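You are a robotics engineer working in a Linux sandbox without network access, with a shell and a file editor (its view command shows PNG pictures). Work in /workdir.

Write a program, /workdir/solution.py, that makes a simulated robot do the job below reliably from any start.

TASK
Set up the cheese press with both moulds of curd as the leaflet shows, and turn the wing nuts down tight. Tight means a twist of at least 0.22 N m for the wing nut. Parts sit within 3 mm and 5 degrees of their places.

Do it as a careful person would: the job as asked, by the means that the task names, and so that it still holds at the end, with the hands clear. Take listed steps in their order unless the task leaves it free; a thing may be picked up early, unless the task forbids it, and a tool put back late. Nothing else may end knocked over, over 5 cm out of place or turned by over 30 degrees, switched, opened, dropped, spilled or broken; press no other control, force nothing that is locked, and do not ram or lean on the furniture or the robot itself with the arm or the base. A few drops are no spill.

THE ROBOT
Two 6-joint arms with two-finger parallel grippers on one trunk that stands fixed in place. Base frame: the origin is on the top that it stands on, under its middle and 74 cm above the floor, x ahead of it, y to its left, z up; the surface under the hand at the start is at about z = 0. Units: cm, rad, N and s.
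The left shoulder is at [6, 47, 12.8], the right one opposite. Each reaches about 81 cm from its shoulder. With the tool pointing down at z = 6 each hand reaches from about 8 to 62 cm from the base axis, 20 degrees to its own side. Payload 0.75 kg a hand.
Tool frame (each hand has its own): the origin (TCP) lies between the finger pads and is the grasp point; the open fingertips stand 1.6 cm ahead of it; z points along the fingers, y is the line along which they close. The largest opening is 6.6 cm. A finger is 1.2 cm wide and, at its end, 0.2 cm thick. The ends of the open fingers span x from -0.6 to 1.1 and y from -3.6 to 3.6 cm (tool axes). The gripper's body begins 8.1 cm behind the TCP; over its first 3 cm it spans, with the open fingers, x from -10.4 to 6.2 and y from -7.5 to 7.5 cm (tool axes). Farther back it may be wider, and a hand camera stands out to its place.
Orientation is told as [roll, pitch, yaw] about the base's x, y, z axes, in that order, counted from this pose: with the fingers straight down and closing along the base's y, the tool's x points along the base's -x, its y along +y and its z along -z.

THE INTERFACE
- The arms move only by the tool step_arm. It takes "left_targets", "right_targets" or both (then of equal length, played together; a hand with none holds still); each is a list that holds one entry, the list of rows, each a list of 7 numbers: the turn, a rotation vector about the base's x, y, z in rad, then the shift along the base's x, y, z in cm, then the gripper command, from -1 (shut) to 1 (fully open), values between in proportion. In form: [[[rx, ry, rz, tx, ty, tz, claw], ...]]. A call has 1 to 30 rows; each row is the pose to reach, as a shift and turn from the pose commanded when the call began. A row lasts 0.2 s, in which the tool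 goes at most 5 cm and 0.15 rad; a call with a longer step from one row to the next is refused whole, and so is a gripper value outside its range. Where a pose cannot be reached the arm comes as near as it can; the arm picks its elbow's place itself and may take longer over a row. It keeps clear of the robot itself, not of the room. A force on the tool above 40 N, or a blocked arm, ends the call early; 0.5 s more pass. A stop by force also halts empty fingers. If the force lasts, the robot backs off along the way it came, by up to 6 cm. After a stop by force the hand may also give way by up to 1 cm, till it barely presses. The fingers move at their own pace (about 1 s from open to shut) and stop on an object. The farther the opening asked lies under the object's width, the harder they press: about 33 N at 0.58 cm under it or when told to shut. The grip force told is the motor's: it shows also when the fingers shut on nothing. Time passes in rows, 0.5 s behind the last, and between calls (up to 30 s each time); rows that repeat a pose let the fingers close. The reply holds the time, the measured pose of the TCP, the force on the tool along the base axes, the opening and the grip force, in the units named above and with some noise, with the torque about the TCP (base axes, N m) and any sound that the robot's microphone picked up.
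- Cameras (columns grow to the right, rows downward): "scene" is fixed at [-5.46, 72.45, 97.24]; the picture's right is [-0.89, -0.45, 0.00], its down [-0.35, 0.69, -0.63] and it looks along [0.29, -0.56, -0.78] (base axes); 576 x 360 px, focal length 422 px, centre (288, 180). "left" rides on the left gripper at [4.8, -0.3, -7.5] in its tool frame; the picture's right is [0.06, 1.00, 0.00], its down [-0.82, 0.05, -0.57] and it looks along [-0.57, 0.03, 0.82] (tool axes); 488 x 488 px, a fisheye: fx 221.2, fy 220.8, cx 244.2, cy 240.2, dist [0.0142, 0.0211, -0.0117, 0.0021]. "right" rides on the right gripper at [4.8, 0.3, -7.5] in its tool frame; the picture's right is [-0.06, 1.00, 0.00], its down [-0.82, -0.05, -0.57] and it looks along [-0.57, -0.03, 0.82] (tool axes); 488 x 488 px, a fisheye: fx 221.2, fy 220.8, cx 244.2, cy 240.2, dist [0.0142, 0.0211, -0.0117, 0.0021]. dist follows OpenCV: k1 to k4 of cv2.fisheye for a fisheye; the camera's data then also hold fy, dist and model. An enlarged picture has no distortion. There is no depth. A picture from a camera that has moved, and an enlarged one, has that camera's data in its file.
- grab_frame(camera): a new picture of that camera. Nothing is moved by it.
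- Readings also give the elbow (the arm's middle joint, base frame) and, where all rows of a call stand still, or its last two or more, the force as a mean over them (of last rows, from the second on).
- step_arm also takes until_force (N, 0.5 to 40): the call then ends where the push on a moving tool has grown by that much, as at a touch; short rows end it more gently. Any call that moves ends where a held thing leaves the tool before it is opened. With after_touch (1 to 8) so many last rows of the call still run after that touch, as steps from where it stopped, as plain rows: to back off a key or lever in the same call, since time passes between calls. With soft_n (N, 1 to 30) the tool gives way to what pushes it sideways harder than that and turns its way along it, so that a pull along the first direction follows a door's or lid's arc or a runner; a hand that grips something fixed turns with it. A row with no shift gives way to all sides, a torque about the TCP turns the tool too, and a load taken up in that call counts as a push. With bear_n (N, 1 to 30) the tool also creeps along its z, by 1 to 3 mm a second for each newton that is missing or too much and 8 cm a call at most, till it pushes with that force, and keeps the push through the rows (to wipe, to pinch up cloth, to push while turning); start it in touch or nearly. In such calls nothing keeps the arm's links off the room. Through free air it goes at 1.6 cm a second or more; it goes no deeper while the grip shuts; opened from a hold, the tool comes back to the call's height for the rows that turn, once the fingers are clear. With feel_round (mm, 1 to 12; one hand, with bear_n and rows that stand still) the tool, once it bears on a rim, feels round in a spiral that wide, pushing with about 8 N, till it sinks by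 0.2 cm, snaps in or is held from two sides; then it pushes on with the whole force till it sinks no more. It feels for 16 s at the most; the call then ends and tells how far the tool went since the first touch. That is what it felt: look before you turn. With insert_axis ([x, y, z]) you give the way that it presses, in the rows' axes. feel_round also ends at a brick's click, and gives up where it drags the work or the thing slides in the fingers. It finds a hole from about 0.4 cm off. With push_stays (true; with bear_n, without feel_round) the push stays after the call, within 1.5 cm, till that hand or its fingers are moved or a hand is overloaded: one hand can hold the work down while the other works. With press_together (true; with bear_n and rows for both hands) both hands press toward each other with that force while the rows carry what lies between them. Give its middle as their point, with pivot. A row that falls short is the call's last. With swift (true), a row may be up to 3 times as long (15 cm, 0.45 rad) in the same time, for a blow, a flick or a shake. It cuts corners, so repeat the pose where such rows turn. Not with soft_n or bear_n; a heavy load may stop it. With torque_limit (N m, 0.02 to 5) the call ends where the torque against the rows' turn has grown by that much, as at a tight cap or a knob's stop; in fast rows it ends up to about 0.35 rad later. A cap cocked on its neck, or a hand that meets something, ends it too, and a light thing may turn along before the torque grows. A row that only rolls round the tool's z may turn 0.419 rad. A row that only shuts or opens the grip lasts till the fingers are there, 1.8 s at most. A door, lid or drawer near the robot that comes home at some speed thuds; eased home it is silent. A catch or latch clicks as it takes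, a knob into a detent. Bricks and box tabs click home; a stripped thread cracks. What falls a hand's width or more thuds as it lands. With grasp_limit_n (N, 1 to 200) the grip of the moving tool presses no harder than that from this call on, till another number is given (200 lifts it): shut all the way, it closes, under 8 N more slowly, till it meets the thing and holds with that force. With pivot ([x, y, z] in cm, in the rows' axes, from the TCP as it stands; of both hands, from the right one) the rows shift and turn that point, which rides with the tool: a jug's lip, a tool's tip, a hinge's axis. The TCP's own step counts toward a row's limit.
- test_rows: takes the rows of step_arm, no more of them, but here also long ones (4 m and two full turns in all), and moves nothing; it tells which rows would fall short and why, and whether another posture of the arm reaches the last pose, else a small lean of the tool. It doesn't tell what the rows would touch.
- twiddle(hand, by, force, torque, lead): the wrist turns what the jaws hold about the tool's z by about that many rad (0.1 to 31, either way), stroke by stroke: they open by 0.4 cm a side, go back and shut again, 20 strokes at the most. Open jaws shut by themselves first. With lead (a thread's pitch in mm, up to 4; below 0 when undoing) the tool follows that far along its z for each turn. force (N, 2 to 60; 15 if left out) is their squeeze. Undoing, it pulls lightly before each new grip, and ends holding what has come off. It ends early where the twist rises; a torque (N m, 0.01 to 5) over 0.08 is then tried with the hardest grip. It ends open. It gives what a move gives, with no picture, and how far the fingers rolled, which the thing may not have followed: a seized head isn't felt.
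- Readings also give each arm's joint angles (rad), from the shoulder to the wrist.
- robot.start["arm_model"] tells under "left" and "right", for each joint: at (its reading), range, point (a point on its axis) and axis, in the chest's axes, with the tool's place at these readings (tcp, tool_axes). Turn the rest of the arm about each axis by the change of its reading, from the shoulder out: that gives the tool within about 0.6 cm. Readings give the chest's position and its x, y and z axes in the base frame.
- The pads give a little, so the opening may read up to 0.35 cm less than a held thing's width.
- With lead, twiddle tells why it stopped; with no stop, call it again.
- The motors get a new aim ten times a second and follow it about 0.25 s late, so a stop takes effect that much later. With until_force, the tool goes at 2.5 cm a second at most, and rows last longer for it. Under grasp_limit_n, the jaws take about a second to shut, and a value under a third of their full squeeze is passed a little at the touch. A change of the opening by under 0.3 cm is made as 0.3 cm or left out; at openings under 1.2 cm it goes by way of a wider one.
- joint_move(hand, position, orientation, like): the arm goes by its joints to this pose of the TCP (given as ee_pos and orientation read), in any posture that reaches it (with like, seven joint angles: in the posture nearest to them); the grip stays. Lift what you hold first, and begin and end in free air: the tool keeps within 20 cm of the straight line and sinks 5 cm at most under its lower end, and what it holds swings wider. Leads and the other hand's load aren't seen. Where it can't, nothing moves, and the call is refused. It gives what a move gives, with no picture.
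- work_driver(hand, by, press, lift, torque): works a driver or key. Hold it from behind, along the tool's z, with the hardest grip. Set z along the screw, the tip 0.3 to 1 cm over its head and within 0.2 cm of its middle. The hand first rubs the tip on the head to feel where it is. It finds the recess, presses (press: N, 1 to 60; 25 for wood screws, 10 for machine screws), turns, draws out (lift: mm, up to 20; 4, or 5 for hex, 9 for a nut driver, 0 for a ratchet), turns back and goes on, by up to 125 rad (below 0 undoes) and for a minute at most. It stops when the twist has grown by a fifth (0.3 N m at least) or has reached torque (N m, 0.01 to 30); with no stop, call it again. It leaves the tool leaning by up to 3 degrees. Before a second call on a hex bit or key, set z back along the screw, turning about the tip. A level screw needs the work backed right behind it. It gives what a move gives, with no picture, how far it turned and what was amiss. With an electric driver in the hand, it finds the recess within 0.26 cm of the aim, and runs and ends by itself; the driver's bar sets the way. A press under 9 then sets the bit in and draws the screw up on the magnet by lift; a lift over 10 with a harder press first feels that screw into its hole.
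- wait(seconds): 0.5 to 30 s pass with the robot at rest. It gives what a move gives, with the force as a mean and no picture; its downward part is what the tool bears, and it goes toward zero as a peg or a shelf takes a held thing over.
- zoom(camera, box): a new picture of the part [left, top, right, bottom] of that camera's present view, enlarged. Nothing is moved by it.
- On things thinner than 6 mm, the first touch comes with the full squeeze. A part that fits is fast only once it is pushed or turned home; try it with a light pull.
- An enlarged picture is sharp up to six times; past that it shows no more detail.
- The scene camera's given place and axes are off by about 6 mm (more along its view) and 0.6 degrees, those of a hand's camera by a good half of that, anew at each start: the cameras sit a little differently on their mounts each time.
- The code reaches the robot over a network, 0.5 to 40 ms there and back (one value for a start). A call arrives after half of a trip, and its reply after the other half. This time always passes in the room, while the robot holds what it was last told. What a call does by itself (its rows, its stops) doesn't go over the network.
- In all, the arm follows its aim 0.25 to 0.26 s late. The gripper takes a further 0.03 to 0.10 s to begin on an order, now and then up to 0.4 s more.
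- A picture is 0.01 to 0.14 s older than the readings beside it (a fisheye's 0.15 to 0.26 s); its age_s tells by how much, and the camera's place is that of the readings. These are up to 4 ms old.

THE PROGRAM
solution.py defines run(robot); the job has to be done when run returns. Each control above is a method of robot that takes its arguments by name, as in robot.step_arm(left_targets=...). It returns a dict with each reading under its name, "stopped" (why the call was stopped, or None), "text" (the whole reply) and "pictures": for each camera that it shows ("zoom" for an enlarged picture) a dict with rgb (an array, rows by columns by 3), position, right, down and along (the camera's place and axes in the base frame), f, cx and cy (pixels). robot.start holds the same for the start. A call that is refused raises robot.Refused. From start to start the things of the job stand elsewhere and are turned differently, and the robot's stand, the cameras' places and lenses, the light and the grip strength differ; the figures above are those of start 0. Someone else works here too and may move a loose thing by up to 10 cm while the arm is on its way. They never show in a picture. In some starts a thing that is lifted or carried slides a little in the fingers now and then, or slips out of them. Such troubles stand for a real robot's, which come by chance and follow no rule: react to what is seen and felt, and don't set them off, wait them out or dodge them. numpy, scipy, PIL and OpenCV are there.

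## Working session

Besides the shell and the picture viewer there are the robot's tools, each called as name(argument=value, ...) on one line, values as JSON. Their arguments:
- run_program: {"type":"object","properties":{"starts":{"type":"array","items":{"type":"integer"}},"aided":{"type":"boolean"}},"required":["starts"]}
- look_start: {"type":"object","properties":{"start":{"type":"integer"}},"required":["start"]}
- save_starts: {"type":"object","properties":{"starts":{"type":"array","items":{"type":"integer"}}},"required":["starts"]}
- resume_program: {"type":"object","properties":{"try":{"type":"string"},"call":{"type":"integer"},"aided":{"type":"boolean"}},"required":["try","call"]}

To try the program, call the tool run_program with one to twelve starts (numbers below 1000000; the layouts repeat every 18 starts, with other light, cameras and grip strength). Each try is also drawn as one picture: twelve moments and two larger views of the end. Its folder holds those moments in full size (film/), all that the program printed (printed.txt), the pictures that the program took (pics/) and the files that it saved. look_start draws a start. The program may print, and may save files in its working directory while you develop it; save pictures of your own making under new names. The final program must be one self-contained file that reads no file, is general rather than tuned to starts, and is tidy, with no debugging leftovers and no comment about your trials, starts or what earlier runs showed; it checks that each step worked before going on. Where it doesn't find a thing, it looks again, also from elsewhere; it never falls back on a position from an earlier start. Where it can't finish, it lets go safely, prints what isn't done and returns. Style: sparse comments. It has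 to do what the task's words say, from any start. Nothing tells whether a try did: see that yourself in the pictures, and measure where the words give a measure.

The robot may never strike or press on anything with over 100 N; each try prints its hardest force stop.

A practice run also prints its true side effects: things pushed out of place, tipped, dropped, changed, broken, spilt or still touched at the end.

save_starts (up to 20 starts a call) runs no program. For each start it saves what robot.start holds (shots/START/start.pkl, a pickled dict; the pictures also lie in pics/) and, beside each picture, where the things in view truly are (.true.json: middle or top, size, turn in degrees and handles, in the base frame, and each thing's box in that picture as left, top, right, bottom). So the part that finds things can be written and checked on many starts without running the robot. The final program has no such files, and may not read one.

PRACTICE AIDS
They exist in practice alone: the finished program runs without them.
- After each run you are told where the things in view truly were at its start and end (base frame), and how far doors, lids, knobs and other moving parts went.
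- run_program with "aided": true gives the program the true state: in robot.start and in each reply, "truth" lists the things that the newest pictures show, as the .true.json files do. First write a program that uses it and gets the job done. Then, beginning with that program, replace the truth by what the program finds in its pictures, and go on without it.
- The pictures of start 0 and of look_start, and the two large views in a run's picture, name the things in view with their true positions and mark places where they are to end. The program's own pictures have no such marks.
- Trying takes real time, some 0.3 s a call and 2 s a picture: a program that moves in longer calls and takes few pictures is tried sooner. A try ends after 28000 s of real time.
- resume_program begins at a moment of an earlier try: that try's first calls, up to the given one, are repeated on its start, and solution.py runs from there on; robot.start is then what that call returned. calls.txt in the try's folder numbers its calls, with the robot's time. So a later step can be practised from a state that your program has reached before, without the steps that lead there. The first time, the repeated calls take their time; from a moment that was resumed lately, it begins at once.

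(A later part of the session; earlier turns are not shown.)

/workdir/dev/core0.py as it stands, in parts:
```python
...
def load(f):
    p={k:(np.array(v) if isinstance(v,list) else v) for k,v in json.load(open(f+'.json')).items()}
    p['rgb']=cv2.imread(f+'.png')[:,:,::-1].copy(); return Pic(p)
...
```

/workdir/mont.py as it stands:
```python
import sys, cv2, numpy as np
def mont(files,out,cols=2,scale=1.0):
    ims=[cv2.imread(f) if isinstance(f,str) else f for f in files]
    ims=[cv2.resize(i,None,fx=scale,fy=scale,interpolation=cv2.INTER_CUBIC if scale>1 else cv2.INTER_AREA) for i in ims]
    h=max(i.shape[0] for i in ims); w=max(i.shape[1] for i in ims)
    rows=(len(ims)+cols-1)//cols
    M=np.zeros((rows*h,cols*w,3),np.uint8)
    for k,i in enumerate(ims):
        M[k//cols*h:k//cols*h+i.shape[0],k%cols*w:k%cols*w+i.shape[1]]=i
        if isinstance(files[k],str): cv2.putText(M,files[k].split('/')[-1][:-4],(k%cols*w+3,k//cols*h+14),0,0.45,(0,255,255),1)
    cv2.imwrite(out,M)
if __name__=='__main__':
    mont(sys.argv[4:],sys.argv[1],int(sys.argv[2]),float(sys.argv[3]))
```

run_program(starts=[155,156,157,158,159,160,162,163,164,165,166,167], aided=true)

```text
start 155: the program ran to its end; ended at 638 s after 317 calls; force stops 0; side effects: none; picture: runs/030_start155/film.png
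truly, at the start (base frame, cm): whey pan middle [15.2, 26.2, 1.2], turned -123.0 degrees; press bar middle [47.0, -21.6, 1.0], turned -118.0 degrees; cheese mould middle [37.3, 31.7, 2.6], turned -96.0 degrees; follower middle [37.5, 52.4, 2.0], turned -99.0 degrees; press spring middle [34.1, -15.9, 1.5], turned -103.0 degrees; spring collar middle [12.4, -7.9, 0.5], turned -118.0 degrees; cheese mould middle [36.2, 41.5, 2.6], turned -99.0 degrees; follower middle [26.6, 50.0, 2.0], turned -99.0 degrees; press spring middle [23.5, -8.1, 1.5], turned -58.0 degrees; spring collar middle [28.4, -18.5, 0.5], turned -81.0 degrees; wing nut middle [22.9, -25.0, 1.3], turned -60.0 degrees; wing nut middle [18.6, -16.2, 1.3], turned -68.0 degrees; leaflet middle [54.7, 50.9, 13.3], turned -95.0 degrees
truly, at the end (base frame, cm): whey pan middle [30.0, 9.9, 3.0], turned -90.0 degrees; press bar middle [47.0, -21.6, 1.0], turned -118.0 degrees; cheese mould middle [44.8, 23.6, 2.9], turned -138.0 degrees; follower middle [37.5, 52.4, 2.0], turned -99.0 degrees; press spring middle [34.1, -15.9, 1.5], turned -103.0 degrees; spring collar middle [12.4, -7.9, 0.5], turned -118.0 degrees; cheese mould middle [36.2, 41.5, 2.6], turned -99.0 degrees; follower middle [26.6, 50.0, 2.0], turned -99.0 degrees; press spring middle [23.5, -8.1, 1.5], turned -58.0 degrees; spring collar middle [28.4, -18.5, 0.5], turned -81.0 degrees; wing nut middle [22.9, -25.0, 1.3], turned -60.0 degrees; wing nut middle [18.6, -16.2, 1.3], turned -68.0 degrees; leaflet middle [54.7, 50.9, 13.3], turned -95.0 degrees
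TROUBLE not found: mould
Not in place: 1 x bar, 2 x follower, 2 x mould, 2 x spring, 2 x collar, 2 x wing nut

start 156: the program ran to its end; ended at 1198 s after 705 calls; force stops 0; side effects: none; picture: runs/030_start156/film.png
truly, at the start (base frame, cm): whey pan middle [18.3, 20.4, 1.2], turned -122.0 degrees; press bar middle [40.9, -29.3, 1.0], turned -94.0 degrees; cheese mould middle [35.4, 21.3, 2.6], turned -68.0 degrees; follower middle [36.7, 39.9, 2.0], turned -98.0 degrees; press spring middle [11.8, -14.0, 1.5], turned -70.0 degrees; spring collar middle [11.5, -20.3, 0.5], turned -72.0 degrees; cheese mould middle [36.2, 31.6, 2.6], turned -99.0 degrees; follower middle [20.7, 39.6, 2.0], turned -60.0 degrees; press spring middle [23.4, -22.9, 1.5], turned -63.0 degrees; spring collar middle [22.7, -27.6, 0.5], turned -81.0 degrees; wing nut middle [10.1, -32.8, 1.3], turned -100.0 degrees; wing nut middle [24.7, -37.2, 1.3], turned -56.0 degrees; leaflet middle [56.7, 19.7, 13.3], turned -91.0 degrees; water jug middle [68.0, -50.0, 10.5], turned -75.0 degrees
truly, at the end (base frame, cm): whey pan middle [30.0, 0.1, 3.0], turned -91.0 degrees; press bar middle [30.0, -0.1, 10.2], turned -90.0 degrees; cheese mould middle [30.0, -3.8, 4.8], turned -128.0 degrees; follower middle [30.0, -3.7, 7.2], turned -126.0 degrees; press spring middle [29.9, 10.8, 12.7], turned -71.0 degrees; spring collar middle [30.0, -10.8, 14.7], turned -113.0 degrees; cheese mould middle [30.1, 4.0, 4.8], turned 11.0 degrees; follower middle [30.1, 4.0, 7.2], turned -80.0 degrees; press spring middle [29.9, -10.8, 12.7], turned -119.0 degrees; spring collar middle [30.0, 10.9, 14.8], turned -36.0 degrees; wing nut middle [30.0, 10.8, 16.5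], turned -7.0 degrees; wing nut middle [30.0, -10.8, 16.5], turned 112.0 degrees
The press is set up and both wing nuts are tight.

start 157: the program ran to its end; ended at 1177 s after 717 calls; force stops 0; side effects: none; picture: runs/030_start157/film.png
truly, at the start (base frame, cm): whey pan middle [7.4, 17.6, 1.2], turned -77.0 degrees; press bar middle [36.7, -33.1, 1.0], turned -93.0 degrees; cheese mould middle [27.9, 14.5, 2.6], turned -103.0 degrees; follower middle [26.9, 36.1, 2.0], turned -111.0 degrees; press spring middle [8.4, -21.2, 1.5], turned -62.0 degrees; spring collar middle [16.4, -31.1, 0.5], turned -91.0 degrees; cheese mould middle [30.6, 23.2, 2.6], turned -99.0 degrees; follower middle [13.1, 32.1, 2.0], turned -68.0 degrees; press spring middle [25.4, -25.4, 1.5], turned -116.0 degrees; spring collar middle [26.7, -31.5, 0.5], turned -110.0 degrees; wing nut middle [2.2, -34.6, 1.3], turned -47.0 degrees; wing nut middle [30.7, -42.2, 1.3], turned -82.0 degrees; leaflet middle [47.3, 22.6, 13.3], turned -90.0 degrees; water jug middle [58.0, -55.0, 10.5], turned -75.0 degrees
truly, at the end (base frame, cm): whey pan middle [19.9, -4.9, 3.0], turned 90.0 degrees; press bar middle [20.0, -5.0, 10.2], turned -90.0 degrees; cheese mould middle [19.8, -8.8, 4.8], turned -125.0 degrees; follower middle [19.8, -8.9, 7.2], turned 175.0 degrees; press spring middle [20.0, 5.7, 12.7], turned -51.0 degrees; spring collar middle [20.0, -15.8, 14.8], turned -83.0 degrees; cheese mould middle [19.9, -1.1, 4.8], turned 36.0 degrees; follower middle [19.9, -1.1, 7.2], turned -53.0 degrees; press spring middle [20.0, -15.7, 12.7], turned -115.0 degrees; spring collar middle [20.0, 5.8, 14.8], turned -68.0 degrees; wing nut middle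 [20.0, 5.8, 16.5], turned -29.0 degrees; wing nut middle [20.0, -15.8, 16.5], turned 123.0 degrees; water jug middle [58.0, -55.0, 10.5], turned -75.0 degrees; leaflet middle [47.3, 22.6, 13.3], turned -90.0 degrees
The press is set up and both wing nuts are tight.

start 158: the program ran to its end; ended at 1279 s after 756 calls; force stops 0; side effects: none; picture: runs/030_start158/film.png
truly, at the start (base frame, cm): whey pan middle [7.1, 21.9, 1.2], turned -89.0 degrees; press bar middle [35.8, -25.9, 1.0], turned -115.0 degrees; cheese mould middle [31.7, 23.8, 2.6], turned -81.0 degrees; follower middle [31.7, 47.5, 2.0], turned -87.0 degrees; press spring middle [9.4, -2.5, 1.5], turned -121.0 degrees; spring collar middle [20.8, -27.2, 0.5], turned -120.0 degrees; cheese mould middle [22.0, 29.5, 2.6], turned -62.0 degrees; follower middle [21.8, 38.3, 2.0], turned -111.0 degrees; press spring middle [14.0, -10.5, 1.5], turned -59.0 degrees; spring collar middle [14.1, -20.3, 0.5], turned -81.0 degrees; wing nut middle [9.2, -30.1, 1.3], turned -111.0 degrees; wing nut middle [18.4, -33.6, 1.3], turned -73.0 degrees; leaflet middle [47.7, 39.3, 13.3], turned -88.0 degrees; water jug middle [63.0, -45.0, 10.5], turned -75.0 degrees
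truly, at the end (base frame, cm): whey pan middle [24.9, 5.1, 3.0], turned -90.0 degrees; press bar middle [25.0, 5.1, 10.2], turned -90.0 degrees; cheese mould middle [24.9, 1.2, 4.8], turned -38.0 degrees; follower middle [24.9, 9.1, 7.2], turned 18.0 degrees; press spring middle [24.9, 15.9, 12.7], turned -41.0 degrees; spring collar middle [25.0, 15.8, 14.7], turned 108.0 degrees; cheese mould middle [24.9, 9.1, 4.8], turned 27.0 degrees; follower middle [24.8, 1.2, 7.2], turned -126.0 degrees; wing nut middle [25.0, 15.8, 16.5], turned 172.0 degrees; wing nut middle [25.0, -5.8, 16.5], turned 123.0 degrees; leaflet middle [47.7, 39.3, 13.3], turned -88.0 degrees; water jug middle [63.0, -45.0, 10.5], turned -75.0 degrees
The press is set up and both wing nuts are tight.

start 159: the program ran to its end; ended at 1221 s after 733 calls; force stops 0; side effects: none; picture: runs/030_start159/film.png
truly, at the start (base frame, cm): whey pan middle [24.9, 38.4, 1.2], turned -87.0 degrees; press bar middle [46.5, -9.2, 1.0], turned -114.0 degrees; cheese mould middle [36.8, 28.5, 2.6], turned -118.0 degrees; follower middle [39.0, 52.6, 2.0], turned -95.0 degrees; press spring middle [18.7, -0.7, 1.5], turned -107.0 degrees; spring collar middle [12.1, -8.2, 0.5], turned -81.0 degrees; cheese mould middle [38.0, 40.7, 2.6], turned -100.0 degrees; follower middle [27.1, 54.7, 2.0], turned -99.0 degrees; press spring middle [32.5, -12.5, 1.5], turned -58.0 degrees; spring collar middle [18.9, -7.8, 0.5], turned -58.0 degrees; wing nut middle [20.2, -30.8, 1.3], turned -67.0 degrees; wing nut middle [25.0, -30.6, 1.3], turned -97.0 degrees; leaflet middle [56.1, 28.1, 13.3], turned -98.0 degrees
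truly, at the end (base frame, cm): whey pan middle [29.9, 10.1, 3.0], turned -90.0 degrees; press bar middle [29.9, 10.0, 10.2], turned -90.0 degrees; cheese mould middle [29.8, 14.0, 4.8], turned 15.0 degrees; follower middle [29.8, 13.9, 7.2], turned -155.0 degrees; press spring middle [30.0, 20.7, 12.7], turned 12.0 degrees; spring collar middle [30.0, 20.8, 14.8], turned -95.0 degrees; cheese mould middle [29.9, 6.3, 4.8], turned -145.0 degrees; follower middle [29.8, 6.3, 7.2], turned -158.0 degrees; press spring middle [30.0, -0.7, 12.7], turned -56.0 degrees; spring collar middle [30.0, -0.8, 14.8], turned -99.0 degrees; wing nut middle [30.0, 20.8, 16.5], turned 32.0 degrees; wing nut middle [30.0, -0.8, 16.5], turned 134.0 degrees; leaflet middle [56.1, 28.1, 13.3], turned -98.0 degrees
The press is set up and both wing nuts are tight.

start 160: the program ran to its end; ended at 1327 s after 779 calls; force stops 9, the hardest at 49 N; side effects: none; picture: runs/030_start160/film.png
truly, at the start (base frame, cm): whey pan middle [12.6, 18.3, 1.2], turned -77.0 degrees; press bar middle [33.6, -33.1, 1.0], turned -102.0 degrees; cheese mould middle [36.0, 9.0, 2.6], turned -51.0 degrees; follower middle [33.5, 35.9, 2.0], turned -51.0 degrees; press spring middle [20.9, -24.5, 1.5], turned -58.0 degrees; spring collar middle [13.3, -26.9, 0.5], turned -95.0 degrees; cheese mould middle [39.8, 27.1, 2.6], turned -79.0 degrees; follower middle [25.0, 39.4, 2.0], turned -106.0 degrees; press spring middle [21.9, -28.7, 1.5], turned -88.0 degrees; spring collar middle [15.5, -21.4, 0.5], turned -117.0 degrees; wing nut middle [20.9, -40.2, 1.3], turned -78.0 degrees; wing nut middle [13.4, -34.0, 1.3], turned -84.0 degrees; water jug middle [63.0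, -55.0, 10.5], turned -75.0 degrees; leaflet middle [57.8, 26.5, 13.3], turned -90.0 degrees
truly, at the end (base frame, cm): whey pan middle [25.0, -4.9, 3.0], turned -90.0 degrees; press bar middle [25.0, -5.0, 10.2], turned -90.0 degrees; cheese mould middle [25.0, -1.0, 4.8], turned -7.0 degrees; follower middle [24.9, -8.7, 7.2], turned -99.0 degrees; press spring middle [25.0, 5.7, 12.7], turned -35.0 degrees; spring collar middle [25.0, -15.8, 14.8], turned -157.0 degrees; cheese mould middle [24.9, -8.8, 4.8], turned -139.0 degrees; follower middle [25.0, -0.9, 7.2], turned -138.0 degrees; press spring middle [25.0, -15.8, 12.7], turned -158.0 degrees; spring collar middle [25.0, 5.7, 14.8], turned -116.0 degrees; wing nut middle [25.0, -15.8, 16.5], turned 60.0 degrees; wing nut middle [25.0, 5.8, 16.5], turned -43.0 degrees
The press is set up and both wing nuts are tight.

start 162: the program ran to its end; ended at 1224 s after 707 calls; force stops 1, the hardest at 44 N; side effects: none; picture: runs/030_start162/film.png
truly, at the start (base frame, cm): whey pan middle [8.5, 16.8, 1.2], turned -119.0 degrees; press bar middle [39.6, -27.9, 1.0], turned -117.0 degrees; cheese mould middle [40.9, 9.5, 2.6], turned -82.0 degrees; follower middle [32.0, 40.7, 2.0], turned -88.0 degrees; press spring middle [15.0, -23.0, 1.5], turned -104.0 degrees; spring collar middle [7.4, -18.5, 0.5], turned -107.0 degrees; cheese mould middle [26.7, 29.3, 2.6], turned -77.0 degrees; follower middle [21.6, 46.3, 2.0], turned -92.0 degrees; press spring middle [24.3, -23.1, 1.5], turned -100.0 degrees; spring collar middle [25.7, -32.0, 0.5], turned -130.0 degrees; wing nut middle [14.4, -35.8, 1.3], turned -85.0 degrees; wing nut middle [20.9, -42.4, 1.3],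 turned -88.0 degrees; leaflet middle [50.7, 38.3, 13.3], turned -96.0 degrees; water jug middle [63.0, -50.0, 10.5], turned -75.0 degrees
truly, at the end (base frame, cm): whey pan middle [24.9, 0.1, 3.0], turned -90.0 degrees; press bar middle [25.0, -0.1, 10.2], turned -90.0 degrees; cheese mould middle [24.9, -3.7, 4.8], turned -45.0 degrees; follower middle [24.9, -3.8, 7.2], turned -120.0 degrees; press spring middle [24.9, 10.7, 12.7], turned 108.0 degrees; spring collar middle [24.9, 10.8, 14.8], turned -77.0 degrees; cheese mould middle [24.9, 4.0, 4.8], turned -3.0 degrees; follower middle [24.8, 4.1, 7.2], turned -137.0 degrees; press spring middle [25.0, -10.8, 12.7], turned -84.0 degrees; spring collar middle [25.0, -10.8, 14.8], turned -132.0 degrees; wing nut middle [25.0, 10.8, 16.5], turned 11.0 degrees; wing nut middle [25.0, -10.8, 16.5], turned -147.0 degrees; leaflet middle [50.7, 38.3, 13.3], turned -96.0 degrees
The press is set up and both wing nuts are tight.

start 163: the program ran to its end; ended at 1244 s after 745 calls; force stops 0; side effects: none; picture: runs/030_start163/film.png
truly, at the start (base frame, cm): whey pan middle [21.5, 34.7, 1.2], turned -99.0 degrees; press bar middle [49.8, -10.4, 1.0], turned -114.0 degrees; cheese mould middle [36.6, 30.7, 2.6], turned -59.0 degrees; follower middle [35.8, 48.9, 2.0], turned -103.0 degrees; press spring middle [19.6, -5.5, 1.5], turned -84.0 degrees; spring collar middle [15.6, -14.9, 0.5], turned -77.0 degrees; cheese mould middle [39.7, 40.3, 2.6], turned -62.0 degrees; follower middle [23.6, 49.1, 2.0], turned -98.0 degrees; press spring middle [17.8, 0.7, 1.5], turned -89.0 degrees; spring collar middle [24.7, -18.8, 0.5], turned -103.0 degrees; wing nut middle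 [14.1, -29.2, 1.3], turned -72.0 degrees; wing nut middle [17.8, -22.3, 1.3], turned -71.0 degrees; leaflet middle [55.8, 48.0, 13.3], turned -92.0 degrees
truly, at the end (base frame, cm): whey pan middle [29.9, 10.1, 3.0], turned 90.0 degrees; press bar middle [30.0, 10.0, 10.2], turned -90.0 degrees; cheese mould middle [29.9, 6.3, 4.8], turned -36.0 degrees; follower middle [29.9, 6.3, 7.2], turned -147.0 degrees; press spring middle [29.9, -0.8, 12.7], turned -107.0 degrees; spring collar middle [30.0, 20.7, 14.8], turned 137.0 degrees; cheese mould middle [29.9, 14.1, 4.8], turned 27.0 degrees; follower middle [29.9, 14.2, 7.2], turned -54.0 degrees; press spring middle [30.1, 20.8, 12.7], turned -100.0 degrees; spring collar middle [30.0, -0.8, 14.8], turned -102.0 degrees; wing nut middle [30.0, 20.8, 16.5], turned 14.0 degrees; wing nut middle [30.0, -0.8, 16.5], turned 31.0 degrees; leaflet middle [55.8, 48.0, 13.3], turned -92.0 degrees
The press is set up and both wing nuts are tight.

start 164: the program ran to its end; ended at 1253 s after 748 calls; force stops 0; side effects: none; picture: runs/030_start164/film.png
truly, at the start (base frame, cm): whey pan middle [17.1, 27.6, 1.2], turned -116.0 degrees; press bar middle [39.3, -34.5, 1.0], turned -99.0 degrees; cheese mould middle [44.0, 10.8, 2.6], turned -103.0 degrees; follower middle [45.3, 38.1, 2.0], turned -64.0 degrees; press spring middle [19.0, -12.1, 1.5], turned -76.0 degrees; spring collar middle [20.8, -26.8, 0.5], turned -108.0 degrees; cheese mould middle [45.0, 27.4, 2.6], turned -101.0 degrees; follower middle [36.6, 43.3, 2.0], turned -69.0 degrees; press spring middle [25.9, -17.1, 1.5], turned -70.0 degrees; spring collar middle [26.8, -28.3, 0.5], turned -64.0 degrees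; wing nut middle [13.4, -36.3, 1.3], turned -89.0 degrees; wing nut middle [31.0, -39.9, 1.3], turned -69.0 degrees; leaflet middle [62.4, 16.9, 13.3], turned -93.0 degrees; water jug middle [68.0, -50.0, 10.5], turned -75.0 degrees
truly, at the end (base frame, cm): whey pan middle [29.9, 0.1, 3.0], turned 90.0 degrees; press bar middle [30.0, -0.1, 10.2], turned -90.0 degrees; cheese mould middle [29.9, -3.8, 4.8], turned -177.0 degrees; follower middle [29.8, -3.8, 7.2], turned -146.0 degrees; press spring middle [30.0, 10.7, 12.7], turned 161.0 degrees; spring collar middle [30.0, -10.8, 14.8], turned -123.0 degrees; cheese mould middle [29.8, 4.0, 4.8], turned -41.0 degrees; follower middle [29.8, 4.0, 7.2], turned -99.0 degrees; press spring middle [30.0, -10.8, 12.7], turned -9.0 degrees; spring collar middle [30.0, 10.8, 14.8], turned -20.0 degrees; wing nut middle [30.0, 10.8, 16.5], turned 15.0 degrees; wing nut middle [30.0, -10.8, 16.5], turned 90.0 degrees
The press is set up and both wing nuts are tight.

start 165: the program ran to its end; ended at 1345 s after 797 calls; force stops 0; side effects: none; picture: runs/030_start165/film.png
truly, at the start (base frame, cm): whey pan middle [12.7, 18.2, 1.2], turned -124.0 degrees; press bar middle [36.9, -30.2, 1.0], turned -118.0 degrees; cheese mould middle [34.8, 18.0, 2.6], turned -89.0 degrees; follower middle [26.0, 32.6, 2.0], turned -93.0 degrees; press spring middle [18.6, -24.4, 1.5], turned -95.0 degrees; spring collar middle [19.1, -28.9, 0.5], turned -81.0 degrees; cheese mould middle [26.7, 22.1, 2.6], turned -107.0 degrees; follower middle [34.7, 31.5, 2.0], turned -54.0 degrees; press spring middle [23.5, -22.1, 1.5], turned -70.0 degrees; spring collar middle [23.7, -29.6, 0.5],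 turned -83.0 degrees; wing nut middle [4.9, -32.8, 1.3], turned -60.0 degrees; wing nut middle [20.6, -41.7, 1.3], turned -66.0 degrees; leaflet middle [54.8, 31.1, 13.3], turned -94.0 degrees; water jug middle [63.0, -50.0, 10.5], turned -75.0 degrees
truly, at the end (base frame, cm): whey pan middle [24.9, -0.1, 3.4], turned -90.0 degrees; press bar middle [25.0, 0.0, 10.5], turned -90.0 degrees; cheese mould middle [24.8, 4.0, 5.0], turned -11.0 degrees; follower middle [25.0, -3.7, 7.7], turned -154.0 degrees; press spring middle [25.0, 10.8, 12.6], turned 98.0 degrees; spring collar middle [25.0, -10.8, 15.5], turned -36.0 degrees; cheese mould middle [24.9, -3.8, 5.3], turned -153.0 degrees; follower middle [24.8, 4.1, 7.4], turned -83.0 degrees; press spring middle [25.0, -10.8, 13.5], turned -49.0 degrees; spring collar middle [23.7, -29.6, 0.5], turned -83.0 degrees; wing nut middle [4.9, -32.8, 1.3], turned -60.0 degrees; wing nut middle [20.6, -41.7, 1.3], turned -66.0 degrees; leaflet middle [54.8, 31.1, 13.3], turned -94.0 degrees; water jug middle [63.0, -50.0, 10.5], turned -75.0 degrees
TROUBLE not found: collar
Not in place: 2 x collar, 2 x wing nut

start 166: the program ran to its end; ended at 1146 s after 669 calls; force stops 0; side effects: none; picture: runs/030_start166/film.png
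truly, at the start (base frame, cm): whey pan middle [21.4, 22.6, 1.2], turned -84.0 degrees; press bar middle [36.4, -33.2, 1.0], turned -79.0 degrees; cheese mould middle [32.2, 16.1, 2.6], turned -91.0 degrees; follower middle [31.8, 33.9, 2.0], turned -83.0 degrees; press spring middle [8.9, -22.1, 1.5], turned -69.0 degrees; spring collar middle [18.2, -32.3, 0.5], turned -71.0 degrees; cheese mould middle [32.0, 25.0, 2.6], turned -90.0 degrees; follower middle [21.8, 39.2, 2.0], turned -93.0 degrees; press spring middle [21.0, -25.2, 1.5], turned -120.0 degrees; spring collar middle [29.1, -31.4, 0.5], turned -79.0 degrees; wing nut middle [9.3, -30.9, 1.3], turned -76.0 degrees; wing nut middle [23.2, -43.4, 1.3], turned -76.0 degrees; leaflet middle [48.4, 31.5, 13.3], turned -96.0 degrees; water jug middle [63.0, -55.0, 10.5], turned -75.0 degrees
truly, at the end (base frame, cm): whey pan middle [24.9, -4.9, 3.0], turned -90.0 degrees; press bar middle [25.0, -5.0, 10.2], turned -90.0 degrees; cheese mould middle [24.9, -8.8, 4.8], turned -140.0 degrees; follower middle [24.8, -0.9, 7.2], turned 24.0 degrees; press spring middle [25.0, -15.7, 12.7], turned -100.0 degrees; spring collar middle [25.0, -15.7, 14.8], turned 0.0 degrees; cheese mould middle [24.9, -0.9, 4.8], turned 28.0 degrees; follower middle [24.9, -8.8, 7.2], turned 30.0 degrees; press spring middle [25.0, 5.8, 12.7], turned -122.0 degrees; spring collar middle [25.0, 5.8, 14.8], turned -33.0 degrees; wing nut middle [25.0, 5.8, 16.5], turned -152.0 degrees; wing nut middle [25.0, -15.8, 16.5], turned 106.0 degrees; leaflet middle [48.4, 31.5, 13.3], turned -96.0 degrees
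The press is set up and both wing nuts are tight.

start 167: the program ran to its end; ended at 1381 s after 837 calls; force stops 0; side effects: none; picture: runs/030_start167/film.png
truly, at the start (base frame, cm): whey pan middle [15.1, 19.6, 1.2], turned -52.0 degrees; press bar middle [41.0, -23.7, 1.0], turned -102.0 degrees; cheese mould middle [36.3, 22.1, 2.6], turned -92.0 degrees; follower middle [35.6, 43.0, 2.0], turned -95.0 degrees; press spring middle [19.6, -24.7, 1.5], turned -122.0 degrees; spring collar middle [26.9, -33.6, 0.5], turned -71.0 degrees; cheese mould middle [33.4, 31.4, 2.6], turned -89.0 degrees; follower middle [27.2, 39.6, 2.0], turned -62.0 degrees; press spring middle [24.4, -23.2, 1.5], turned -72.0 degrees; spring collar middle [30.6, -27.4, 0.5], turned -116.0 degrees; wing nut middle [20.9, -41.8, 1.3], turned -110.0 degrees; wing nut middle [34.2, -42.6, 1.3], turned -74.0 degrees; leaflet middle [58.8, 30.2, 13.3], turned -106.0 degrees; water jug middle [68.0, -50.0, 10.5], turned -75.0 degrees
truly, at the end (base frame, cm): whey pan middle [29.9, 0.1, 3.0], turned -90.0 degrees; press bar middle [30.0, -0.1, 10.2], turned -90.0 degrees; cheese mould middle [29.9, -3.7, 4.8], turned -153.0 degrees; follower middle [29.8, -3.7, 7.2], turned 177.0 degrees; press spring middle [30.0, 10.7, 12.7], turned -59.0 degrees; spring collar middle [30.0, 10.8, 14.8], turned -50.0 degrees; cheese mould middle [29.8, 4.1, 4.8], turned 24.0 degrees; follower middle [29.9, 4.0, 7.2], turned -35.0 degrees; press spring middle [30.0, -10.8, 12.7], turned -27.0 degrees; spring collar middle [30.1, -10.8, 14.8], turned -86.0 degrees; wing nut middle [30.0, 10.8, 16.5], turned 26.0 degrees; wing nut middle [30.0, -10.8, 16.5],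 turned 75.0 degrees
The press is set up and both wing nuts are tight.
```

```bash
cd /workdir; echo == 155; awk '/plan mould/{f=1} f' runs/030_start155/notes.txt | grep -v -E "settle|down" | cut -c1-170 | head -50; echo == 165; awk '/plan whey/{f=1} /plan spring/{f=0} f' runs/030_start165/notes.txt | grep -v -E "settle|confirm" | cut -c1-150 | tail -75
```

```text
== 155
[123] plan mould left 1.13 5.80 lean 0.00 0.00  [37.99 31.38  4.82]
[129] confirm mould [37.98 31.61  2.66] 90.00 0.91 0.85 true [37.3, 31.7, 2.6] y-96 t0
[136] take [0.19 0.04 0.03]
[139] hold mould 5.73 0.72 93 [-0.31  0.26  0.  ] [-0.02  0.04 -0.04]
[141] trouble the left hand was stopped on its way
[145] lead [45.59 23.09  2.88] 90.00 1.60
[146] sized mould [45.4  23.39  2.88] 42.01 90.03 0.66 0.00 0.85 true [44.8, 23.6, 2.9] y-138 t90
[146] lead [38.58 51.2   2.88] 90.00 1.20
[147] sized mould [38.33 52.3   2.89] -2.18 90.14 0.25 0.00 1.00 true [36.2, 41.5, 2.6] y-99 t0
[147] lead [34.86 20.55  5.28] 90.00 1.09
[148] sized mould [35.47 20.14  4.45] 87.96 96.77 0.43 0.08 0.55 true [44.8, 23.6, 2.9] y-138 t90
[148] lead [36.17 20.51  6.78] 90.00 1.08
[149] sized mould [35.44 20.11  4.31] 88.08 96.59 0.40 0.08 0.52 true [44.8, 23.6, 2.9] y-138 t90
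[151] lead [28.44 20.98  5.28] 90.00 1.02
[152] sized mould [29.13 20.27  3.35] -169.63 102.31 0.48 0.08 0.59 true [44.8, 23.6, 2.9] y-138 t90
[152] lead [31.86 21.82 14.18] 90.00 1.00
[153] sized mould [32.37 22.83 16.07] -91.88 66.39 0.79 0.08 0.91 true [44.8, 23.6, 2.9] y-138 t90
[153] lead [34.9  20.98  5.28] 90.00 0.98
[154] sized mould [34.5  20.65  4.69] -179.38 102.34 0.52 0.08 0.64 true [44.8, 23.6, 2.9] y-138 t90
[156] lead [45.59 23.55  2.88] 90.00 1.39
[157] sized mould [45.33 23.33  2.89] -138.10 89.85 0.59 0.00 0.69 true [44.8, 23.6, 2.9] y-138 t90
[157] lead [46.9  24.82  2.88] 90.00 1.25
[158] sized mould [45.34 23.4   2.88] -138.04 90.00 0.58 0.00 0.70 true [44.8, 23.6, 2.9] y-138 t90
[158] lead [49.9  26.55  2.88] 90.00 1.11
[159] sized mould [49.09 27.46  2.89] 175.06 89.85 0.45 0.00 0.74 true [44.8, 23.6, 2.9] y-138 t90
[159] lead [39.63 38.72  2.52] 0.00 0.93
[160] sized mould [38.5  39.67  2.52] -17.08 0.00 0.30 0.00 0.44 true [36.2, 41.5, 2.6] y-99 t0
[162] lead [38.89 50.48  2.52] 0.00 1.49
[163] sized mould [38.28 49.93  3.17] 10.30 15.11 0.37 0.08 0.93 true [36.2, 41.5, 2.6] y-99 t0
[163] lead [35.91 18.17  2.88] 90.00 1.22
[164] sized mould [35.66 17.5   2.9 ] 82.26 90.56 0.31 0.00 0.43 true [44.8, 23.6, 2.9] y-138 t90
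[164] lead [48.92 27.5   2.88] 90.00 1.19
[165] sized mould [49.29 26.72  3.2 ] -51.23 82.12 0.48 0.08 0.69 true [44.8, 23.6, 2.9] y-138 t90
[165] lead [47.19 27.92  2.88] 90.00 1.02
[166] sized mould [47.25 26.85  3.27] 151.12 100.28 0.52 0.08 0.81 true [44.8, 23.6, 2.9] y-138 t90
[168] lead [37.6  49.62  2.52] 0.00 1.40
[169] sized mould [37.02 48.79  2.51] 28.39 0.00 0.25 0.00 0.96 true [36.2, 41.5, 2.6] y-99 t0
[169] lead [27.2  49.43  2.88] 90.00 1.37
[170] sized mould [27.13 47.78  3.77] 41.05 41.95 0.43 0.08 1.00 true [36.2, 41.5, 2.6] y-99 t0
[170] lead [38.87 51.73  2.88] 90.00 1.36
[171] sized mould [37.34 49.16  3.25] -13.20 17.29 0.36 0.08 0.80 true [36.2, 41.5, 2.6] y-99 t0
[171] lead [28.77 25.5   2.88] 90.00 1.03
[172] sized mould [30.91 25.43  2.89] 1.24 90.30 0.07 0.00 0.19 true [44.8, 23.6, 2.9] y-138 t90
[174] lead [37.89 51.35  2.88] 90.00 1.34
[175] sized mould [38.37 52.13  2.88] -1.95 90.02 0.32 0.00 1.00 true [36.2, 41.5, 2.6] y-99 t0
[177] lead [45.36 23.76  2.88] 90.00 1.51
[178] sized mould [45.37 23.5   2.9 ] 40.80 89.43 0.74 0.00 0.90 true [44.8, 23.6, 2.9] y-138 t90
[178] lead [26.71 47.68  2.52] 0.00 1.36
[179] sized mould [25.73 47.47  3.11] 12.70 13.37 0.35 0.08 0.90 true [36.2, 41.5, 2.6] y-99 t0
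[181] lead [36.77 51.08  2.52] 0.00 1.44
== 165
[145] entry 0.58 [0.2  0.29 0.36] [-0.08 -0.03  0.26] [ 0.3 -0.3  2.4]
[146]   down 0.30 [-0.09 -0.05  0.26] [-0.6  1.8 12.2] 
[154] seat press 0.99 84 [ 0.23 -0.04  0.08]
[155] placed whey pan 0.75 92 [-1.51 -0.26 -0.05] [ 0.01 -0.01  0.37] true [25.1, -0.3, 3.4] y-90 t2
[159] seat press 1.00 76 [0.11 0.14 0.03]
[160] placed whey pan 0.73 202 [-2.62 -5.07  0.08] [ 0.04 -0.29  0.27] true [25.1, -0.3, 3.4] y-90 t2
[160] plan mould left 1.28 5.80 lean 0.00 0.00  [34.63 18.01  4.73]
[170] take [-0.02  0.01 -0.24]
[173] hold mould 5.73 0.76 88 [ 0.05 -0.22 -0.05] [-0.12  0.02 -0.14]
[178] hold mould 5.73 0.72 93 [ 0.01  0.04 -0.08] [ 0. -0.  0.]
[179] seat whey pan 0.75 223 [ 0.15 -0.15  0.45]
[180]  close 0.81 64 [-0.01  0.04 -0.03]
[189] entry 0.40 [-1.04 -0.04  0.32] [-0.07 -0.16  0.56] [-0.2 -0.6  0. ]
[190]   down 0.00 [-0.16  0.1  -0.2 ] [-0.3  0.   3.7] 
[191]   down 0.22 [-0.14  0.05 -0.22] [-0.3  1.6 10.6] 
[199] seat whey pan 0.63 84 [-0.06  0.09  0.16]
[200] placed mould 0.74 34 [ 0.58 -1.19  0.  ] [ 0.09 -0.14 -0.11] true [24.8, 3.8, 5.0] y-13 t2
[204] seat whey pan 0.82 191 [-0.05  0.    0.39]
[205] placed mould 0.47 100 [-0.66  0.29 -0.  ] [-0.03  0.04  0.06] true [24.8, 3.8, 5.0] y-13 t2
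[205] plan mould left 1.58 5.80 lean 10.00 10.00  [26.35 22.23  4.8 ]
[215] take [-0.09  0.11 -0.26]
[218] hold mould 5.75 0.75 97 [-0.1  -0.21 -0.01] [ 0.01  0.02 -0.  ]
[224] hold mould 5.75 0.72 97 [ 0.22 -0.07  1.21] [ 0.   -0.   -0.01]
[225] seat whey pan 0.87 105 [ 0.01 -0.07  0.71]
[226]  close 0.83 54 [0.01 0.   0.01]
[231] entry 0.40 [-0.71  0.26 -0.44] [-0.07 -0.1   0.47] [-0.4 -0.2 -0.1]
[232]   down 0.00 [-0.04  0.1  -0.1 ] [ 0.5 -0.7  0.6] 
[233]   down 0.25 [-0.02  0.05 -0.15] [0.9 0.1 6.5] 
[239] seat whey pan 0.61 121 [-0.18 -0.06  0.15]
[240] placed mould 0.60 100 [ 0.46 -2.4   0.  ] [0.21 0.03 0.13] true [24.9, -4.0, 5.3] y-153 t2
[243] seat whey pan 0.61 112 [ 0.24 -0.13 -0.06]
[244] placed mould 0.48 84 [-0.72  0.79  0.  ] [ 0.11  0.1  -0.02] true [24.9, -4.0, 5.3] y-153 t2
[244] plan follower left 3.67 2.80 lean 0.00 0.00  [34.41 31.64  4.26]
[255] take [-0.23  0.02 -0.31]
[258] hold follower 2.65 0.88 57 [ 0.01 -0.56 -0.02] [-0.02  0.01 -0.16]
[261] hold follower 2.65 0.85 57 [ 0.01  0.01 -0.03] [ 0. -0. -0.]
[262] seat mould 0.79 57 [-0.11  0.1   0.1 ]
[263]  close 0.84 58 [-0.01 -0.01  0.15]
[274] entry 2.20 [-0.07  0.43  0.3 ] [-0.03  0.1   2.04] [-1.9  1.4 -0.3]
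[275]   down 0.00 [-0.05  0.23  1.55] [-0.4 -0.6  0.3] 
[276]   down 0.00 [-0.07  0.35  0.86] [ 0.8 -1.2  0.6] 
[277]   down 0.00 [-0.06  0.24  0.23] [ 1.4 -1.9  1.3] 
[278]   down 0.07 [-0.06  0.25  0.05] [ 0.8 -0.4  9.6] 
[282] placed follower 0.95 38 [-2.11 -0.36  0.01] [-0.17  0.21  0.37] true [24.8, 4.0, 7.4] y-83 t2
[282] plan follower left 4.06 2.80 lean 0.00 0.00  [25.73 32.65  4.31]
[294] take [-0.15  0.06 -0.07]
[297] hold follower 2.65 0.89 61 [-0.03 -0.4  -0.05] [ 0.02  0.02 -0.05]
[300] hold follower 2.65 0.79 61 [ 0.06  0.04 -0.03] [ 0.   -0.01  0.01]
[301] seat mould 0.76 45 [-0.14 -0.1   0.08]
[302]  close 0.85 55 [-0.02  0.03  0.52]
[308] entry 2.20 [-0.29  0.13 -0.18] [0.15 0.1  2.17] [-0.7  0.1  0.1]
[309]   down 0.00 [0.05 0.22 1.56] [ 0.6 -0.6  1.2] 
[310]   down 0.00 [0.08 0.33 0.81] [ 0.8 -0.9  0.8] 
[311]   down 0.00 [0.06 0.39 0.07] [ 1.2 -2.   1.2] 
[315] placed follower 0.62 39 [-2.64 -4.13 -0.01] [0.13 0.03 0.34] true [25.0, -3.7, 7.7] y-154 t2
[315] plan bar right 1.30 3.60 lean 0.00 0.00  [ 36.82 -29.68   2.08]
[325] take [-0.15 -0.04 -0.27]
[329] hold bar 3.58 0.90 77 [ 0.05 -0.69  0.23] [-0.12 -0.04 -0.07]
[333] hold bar 3.58 0.85 75 [ 0.19  0.01 -0.06] [ 0.05 -0.01 -0.03]
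[334] seat press 0.96 53 [-0.    0.02  0.04]
[339] entry 6.92 [ 0.76  0.12 -0.05] [-0.06 -0.04  7.11] [-1.5 -3.9 -1.7]
[340]   down 0.00 [-0.06 -0.14  6.55] [-1.9 -6.  -3.1] 
[341]   down 0.00 [-0.04 -0.06  5.87] [ 3.   5.5 -0.5] 
[342]   down 0.00 [-0.14 -0.08  5.25] [ 3.   6.6 -0.5] 
[343]   down 0.00 [-0.01  0.01  4.63] [0.7 4.4 0.6] 
[344]   down 0.00 [-0.    0.01  4.02] [0.8 3.1 1. ] 
[345]   down 0.00 [-0.02 -0.01  3.15] [2.  5.5 0.9] 
[346]   down 0.02 [-0.04 -0.01  2.62] [2.3 6.2 1.5] 
[347]   down 0.00 [-0.05 -0.02  2.02] [2.2 6.6 2.1] 
[348]   down 0.00 [-0.05 -0.03  1.44] [2.  6.6 1.2] 
[349]   down 0.00 [-0.04 -0.02  0.73] [2.8 6.4 2.6] 
[350]   down 0.00 [-0.03 -0.04  0.37] [2.9 8.1 8.6] 
[351]   down 0.10 [-0.03 -0.03  0.22] [2.5 6.6 8.8] 
[352]   down 0.34 [-0.03 -0.03  0.21] [ 2.1  5.5 11. ] 
[356] placed bar 0.77 87 [-2.01  0.23 -0.22] [-0.06 -0.03  0.11] true [25.0, 0.0, 10.6] y-90 t2
```

```bash
cd /workdir && cat > dev/stops.py <<'EOF'
import pickle,sys,glob
for f in sorted(glob.glob(f'/workdir/runs/{sys.argv[1]}*/log.pkl')):
    L=pickle.load(open(f,'rb'))
    for n,name,k,r in L[1:]:
        s=r.get('stopped')
        if s and 'torque' not in s: print(f.split('/')[3],n,name,s[:90],[r.get(x+'_ee_pos') for x in ('left','right') if x+'_targets' in k],[r.get(x+'_wrist_force') for x in ('left','right') if x+'_targets' in k])
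EOF
python dev/stops.py 030; grep -h -c trouble runs/030_*/notes.txt | tr '\n' ' '; grep trouble runs/030_*/notes.txt | cut -c10-120
```

```text
030_start155 104 step_arm stopped in row 3 (left hand): the held thing left the tool; the commanded pose is now the  [[25.73, 9.97, 5.65]] [[-1.1, 1.4, 0.9]]
030_start155 141 step_arm stopped in row 4 (left hand): the held thing left the tool; the commanded pose is now the  [[42.21, 28.18, 16.09]] [[0.1, -0.5, 1.7]]
030_start156 583 step_arm stopped in row 17 (right hand): the held thing left the tool; the commanded pose is now th [[14.89, -0.15, 3.22]] [[-0.8, 1.4, 0.6]]
030_start156 685 step_arm stopped in row 13 (left hand): the held thing left the tool; the commanded pose is now the [[30.96, 11.85, 18.52]] [[-1.7, 2.8, -0.3]]
030_start160 248 step_arm stopped in row 3 (left hand): the held thing left the tool; the commanded pose is now the  [[33.19, 36.31, 8.95]] [[-0.8, -1.1, -2.1]]
030_start160 419 step_arm stopped in row 9 (right hand): the held thing left the tool; the commanded pose is now the [[26.05, -21.81, 16.32]] [[-2.0, -1.9, -1.7]]
030_start160 528 step_arm stopped in row 18 (right hand): the held thing left the tool; the commanded pose is now th [[25.57, -15.67, 18.77]] [[0.6, 0.7, -0.2]]
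030_start160 552 step_arm stopped in row 14 (right hand): the held thing left the tool; the commanded pose is now th [[26.12, -15.92, 18.43]] [[0.9, -6.2, 3.3]]
030_start160 555 step_arm stopped in row 3 (right hand): the held thing left the tool; the commanded pose is now the [[25.58, -15.52, 18.45]] [[-1.0, -0.5, 0.1]]
030_start160 596 step_arm stopped in row 4 (right hand): the force on the tool passed its limit at 49 N (the reading [[23.17, -16.48, 18.71]] [[-3.0, -5.1, 4.9]]
030_start160 602 step_arm stopped in row 7 (right hand): the force on the tool passed its limit at 41 N (the reading [[23.3, -16.53, 18.9]] [[-2.7, -2.1, 4.3]]
030_start160 608 step_arm stopped in row 7 (right hand): the force on the tool passed its limit at 40 N (the reading [[23.66, -16.64, 19.04]] [[1.8, 1.7, -2.9]]
030_start160 609 step_arm stopped in row 3 (right hand): the force on the tool passed its limit at 40 N (the reading [[23.51, -16.76, 19.09]] [[-0.1, -1.9, 1.3]]
030_start160 618 step_arm stopped in row 1 (right hand): the force on the tool passed its limit at 48 N (the reading [[23.54, -16.42, 18.61]] [[-0.4, -0.2, -0.1]]
030_start160 624 step_arm stopped in row 1 (right hand): the force on the tool passed its limit at 48 N (the reading [[23.37, -16.36, 18.39]] [[0.3, 0.2, -0.4]]
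030_start160 630 step_arm stopped in row 1 (right hand): the force on the tool passed its limit at 48 N (the reading [[23.59, -16.8, 18.2]] [[-0.6, 0.0, 0.3]]
030_start160 636 step_arm stopped in row 1 (right hand): the force on the tool passed its limit at 47 N (the reading [[23.45, -16.45, 18.54]] [[0.0, -0.8, 0.2]]
030_start160 640 step_arm stopped in row 3 (right hand): the force on the tool passed its limit at 40 N (the reading [[23.22, -16.71, 18.63]] [[-0.2, 0.9, 1.2]]
030_start160 641 step_arm stopped in row 3 (right hand): the held thing left the tool; the commanded pose is now the [[23.7, -16.45, 19.23]] [[-0.5, -0.1, 1.8]]
030_start162 559 step_arm stopped in row 3 (right hand): the held thing left the tool; the commanded pose is now the [[23.7, -11.66, 18.51]] [[-7.9, -4.1, 3.9]]
030_start162 565 step_arm stopped in row 7 (right hand): the force on the tool passed its limit at 44 N (the reading [[22.55, -11.79, 18.79]] [[-3.3, -4.6, -0.2]]
030_start166 665 step_arm stopped in row 3 (left hand): the held thing left the tool; the commanded pose is now the  [[26.84, 6.73, 18.37]] [[-2.0, 3.3, 3.3]]
030_start167 284 step_arm stopped in row 11 (left hand): the held thing left the tool; the commanded pose is now the [[20.1, 18.77, 12.65]] [[-0.5, 1.9, -0.3]]
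030_start167 685 step_arm stopped in row 19 (right hand): the held thing left the tool; the commanded pose is now th [[30.03, -9.94, 19.08]] [[4.2, 5.6, 3.0]]
030_start167 771 step_arm stopped in row 11 (left hand): the held thing left the tool; the commanded pose is now the [[30.46, 11.42, 18.55]] [[-5.2, 5.5, 4.0]]
2 1 0 0 0 2 0 0 1 2 0 2 start155/notes.txt:[112] trouble the whey pan slipped out of the fingers
start155/notes.txt:[141] trouble the left hand was stopped on its way
start156/notes.txt:[583] trouble the right hand was stopped on its way
start160/notes.txt:[248] trouble the left hand was stopped on its way
start160/notes.txt:[419] trouble the right hand was stopped on its way
start164/notes.txt:[109] trouble the press was not seen clearly
start165/notes.txt:[549] trouble the collar is not where it was
start165/notes.txt:[655] trouble the collar is not where it was
start167/notes.txt:[129] trouble the press was not seen clearly
start167/notes.txt:[284] trouble the left hand was stopped on its way
```

```bash
cd /workdir; awk '{n=substr($1,2)+0; if(n>=505&&n<=660) print}' runs/030_start160/notes.txt | grep -v -E "settle|confirm" | cut -c1-150; echo; awk '{n=substr($1,2)+0; if(n>=545&&n<=585) print}' runs/030_start162/notes.txt | grep -v -E "settle|confirm" | cut -c1-150
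```

```text
[506] hold wing nut 4.28 0.71 78 [ 0.43 -0.14 -0.11] [-0.03 -0.04 -0.07]
[510] hold wing nut 4.28 0.85 78 [-0.56  1.67  0.47] [0.03 0.01 0.26]
[511] seat press 0.90 112 [-0.04  0.02  0.01]
[512]  close 1.00 23 [-0.   -0.02  0.  ]
[516]   sink [-0.04 -0.12  1.22] [-0.1  0.6  0.6] [0.   0.09 0.   0.   0.   0.  ] [24.8, -16.1, 17.6] 105 2
[517]   sink [-0.03 -0.12  1.04] [-1.3 -1.1  4.2] [0.  5.4 0.  0.  0.  0. ] [24.8, -16.1, 17.4] 105 2
[518]   sink [-0.02 -0.11  1.04] [-2.7 -3.2  8.7] [ 0.   14.48  0.   -0.37  0.    0.  ] [24.8, -16.1, 17.4] 105 2
[520] first 2.80 [0.08 0.08 0.83] [0.1 1.5 4.3] [ 0.   -0.12  0.06]  [25.0, -15.8, 17.2] -172 0
[523] pull 0.01 [  3.    4.7 -12.5] 4.22 [25.0, -15.8, 17.2] -172 0
[528] stroke 0.74 [ 25.33 -15.93  18.93] 0.00 -0.02 [ 0.6  0.7 -0.2] [25.0, -15.8, 17.1] 103 0
[533] wings 0.74 [ 25.2  -15.92  16.15] -85.52
[540] stroke 2.21 [ 25.08 -15.67  18.4 ] 4.32 0.07 [-1.3  2.   0.5] [25.0, -15.8, 17.1] -138 0
[544] stroke 3.21 [ 24.95 -15.49  18.57] 4.25 0.03 [-1.1  3.3  0.9] [25.0, -15.8, 17.0] 42 0
[548] stroke 4.21 [ 24.96 -15.54  18.71] 4.27 0.05 [-1.7  2.7  1.8] [25.0, -15.8, 16.9] -134 0
[552] stroke 4.78 [ 25.91 -16.13  18.65] 0.54 0.11 [ 0.9 -6.2  3.3] [25.0, -15.8, 16.9] 173 0
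[557] wings 0.84 [ 25.24 -15.84  15.86] -85.59
[562] stroke 5.66 [ 24.99 -15.57  18.99] 4.32 0.08 [ 0.4  2.8 -0.2] [25.0, -15.8, 16.9] 41 0
[566] stroke 6.65 [ 25.07 -15.63  18.74] 4.32 0.09 [1.  2.7 0.6] [25.0, -15.8, 16.8] -138 0
[572] stroke 7.64 [ 25.05 -15.61  18.74] 4.32 0.05 [ 1.4  2.3 -0.5] [25.0, -15.8, 16.7] 43 0
[578] stroke 8.63 [ 25.06 -15.6   18.75] 4.32 0.07 [ 0.4  3.3 -0.3] [25.0, -15.8, 16.7] -136 0
[584] stroke 9.61 [ 25.06 -15.57  18.74] 4.28 0.05 [0.9 3.5 0.4] [25.0, -15.8, 16.6] 45 0
[590] stroke 10.60 [ 25.08 -15.64  18.75] 4.28 0.06 [0.5 1.2 0.2] [25.0, -15.8, 16.6] -133 0
[595] wings 0.80 [ 25.17 -15.92  15.48] 0.80
[601] wings 0.86 [ 25.15 -15.89  15.48] -0.99
[607] wings 0.85 [ 25.17 -15.9   15.49] 0.06
[613] wings 0.85 [ 25.11 -15.96  15.58] 0.15
[619] wings 0.85 [ 25.06 -15.96  15.46] 0.03
[625] wings 0.82 [ 25.06 -16.04  15.5 ] -0.68
[631] wings 0.82 [ 25.02 -16.01  15.47] 0.07
[637] wings 0.85 [ 25.18 -15.87  15.48] -0.67
[643] wings 0.81 [ 25.17 -15.92  15.54] -0.47
[649] stroke 11.49 [ 25.05 -15.66  18.01] 4.32 -0.22 [-0.4  0.5  0.2] [25.0, -15.8, 16.5] 64 0
[651]   creep 1.589 0.015 4.28 0.28 [25.0, -15.8, 16.5] 63 0
[652]   creep 1.611 0.023 4.28 0.34 [25.0, -15.8, 16.5] 62 0
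[653]   creep 1.641 0.023 4.28 0.37 [25.0, -15.8, 16.5] 61 0
[654]   creep 1.670 0.024 4.30 0.38 [25.0, -15.8, 16.5] 60 0
[657] plan wing nut right 10.21 1.84 lean 10.00 10.00 relay [12.  6.] [ 13.53 -33.69   1.85]

[545] stroke 10.69 [ 25.31 -10.81  18.57] 4.29 0.07 [ 0.4  0.1 -0.4] [25.0, -10.8, 16.6] 46 0
[551] stroke 11.70 [ 25.25 -10.73  18.55] 4.29 0.10 [1.2 0.6 1.5] [25.0, -10.8, 16.5] -134 0
[555] stroke 11.74 [ 25.24 -10.68  18.6 ] 4.27 -0.20 [1.2 1.5 2. ] [25.0, -10.8, 16.5] -142 0
[557]   creep -0.974 0.021 4.24 0.17 [25.0, -10.8, 16.5] -142 0
[558]   creep -0.951 0.028 4.24 0.21 [25.0, -10.8, 16.5] -143 0
[559]   creep -0.909 0.000 1.19 -0.05 [25.0, -10.8, 16.5] -140 0
[564] wings 0.82 [ 25.21 -10.75  15.44] -15.91
[570] wings 0.84 [ 25.22 -10.78  15.43] -0.59
[575] stroke 11.76 [ 25.35 -10.81  18.16] 4.32 -0.16 [0.6 0.5 1.1] [25.0, -10.8, 16.5] -142 0
[577]   creep -1.186 0.030 4.29 0.23 [25.0, -10.8, 16.5] -142 0
[578]   creep -1.150 0.023 4.29 0.30 [25.0, -10.8, 16.5] -144 0
[579]   creep -1.117 0.021 4.29 0.35 [25.0, -10.8, 16.5] -146 0
[580]   creep -1.095 0.028 4.29 0.39 [25.0, -10.8, 16.5] -147 0
[583] plan wing nut right 11.52 1.84 lean 10.00 10.00 relay [12.  6.] [ 14.89 -35.34   1.91]
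```

```bash
cd /workdir && python mont.py tmp/m.png 4 0.7 runs/030_start155/s0146_sized.jpg runs/030_start155/s0157_sized.jpg runs/030_start155/s0178_sized.jpg runs/030_start155/film/11_*.png
```

```text
(no output)
```

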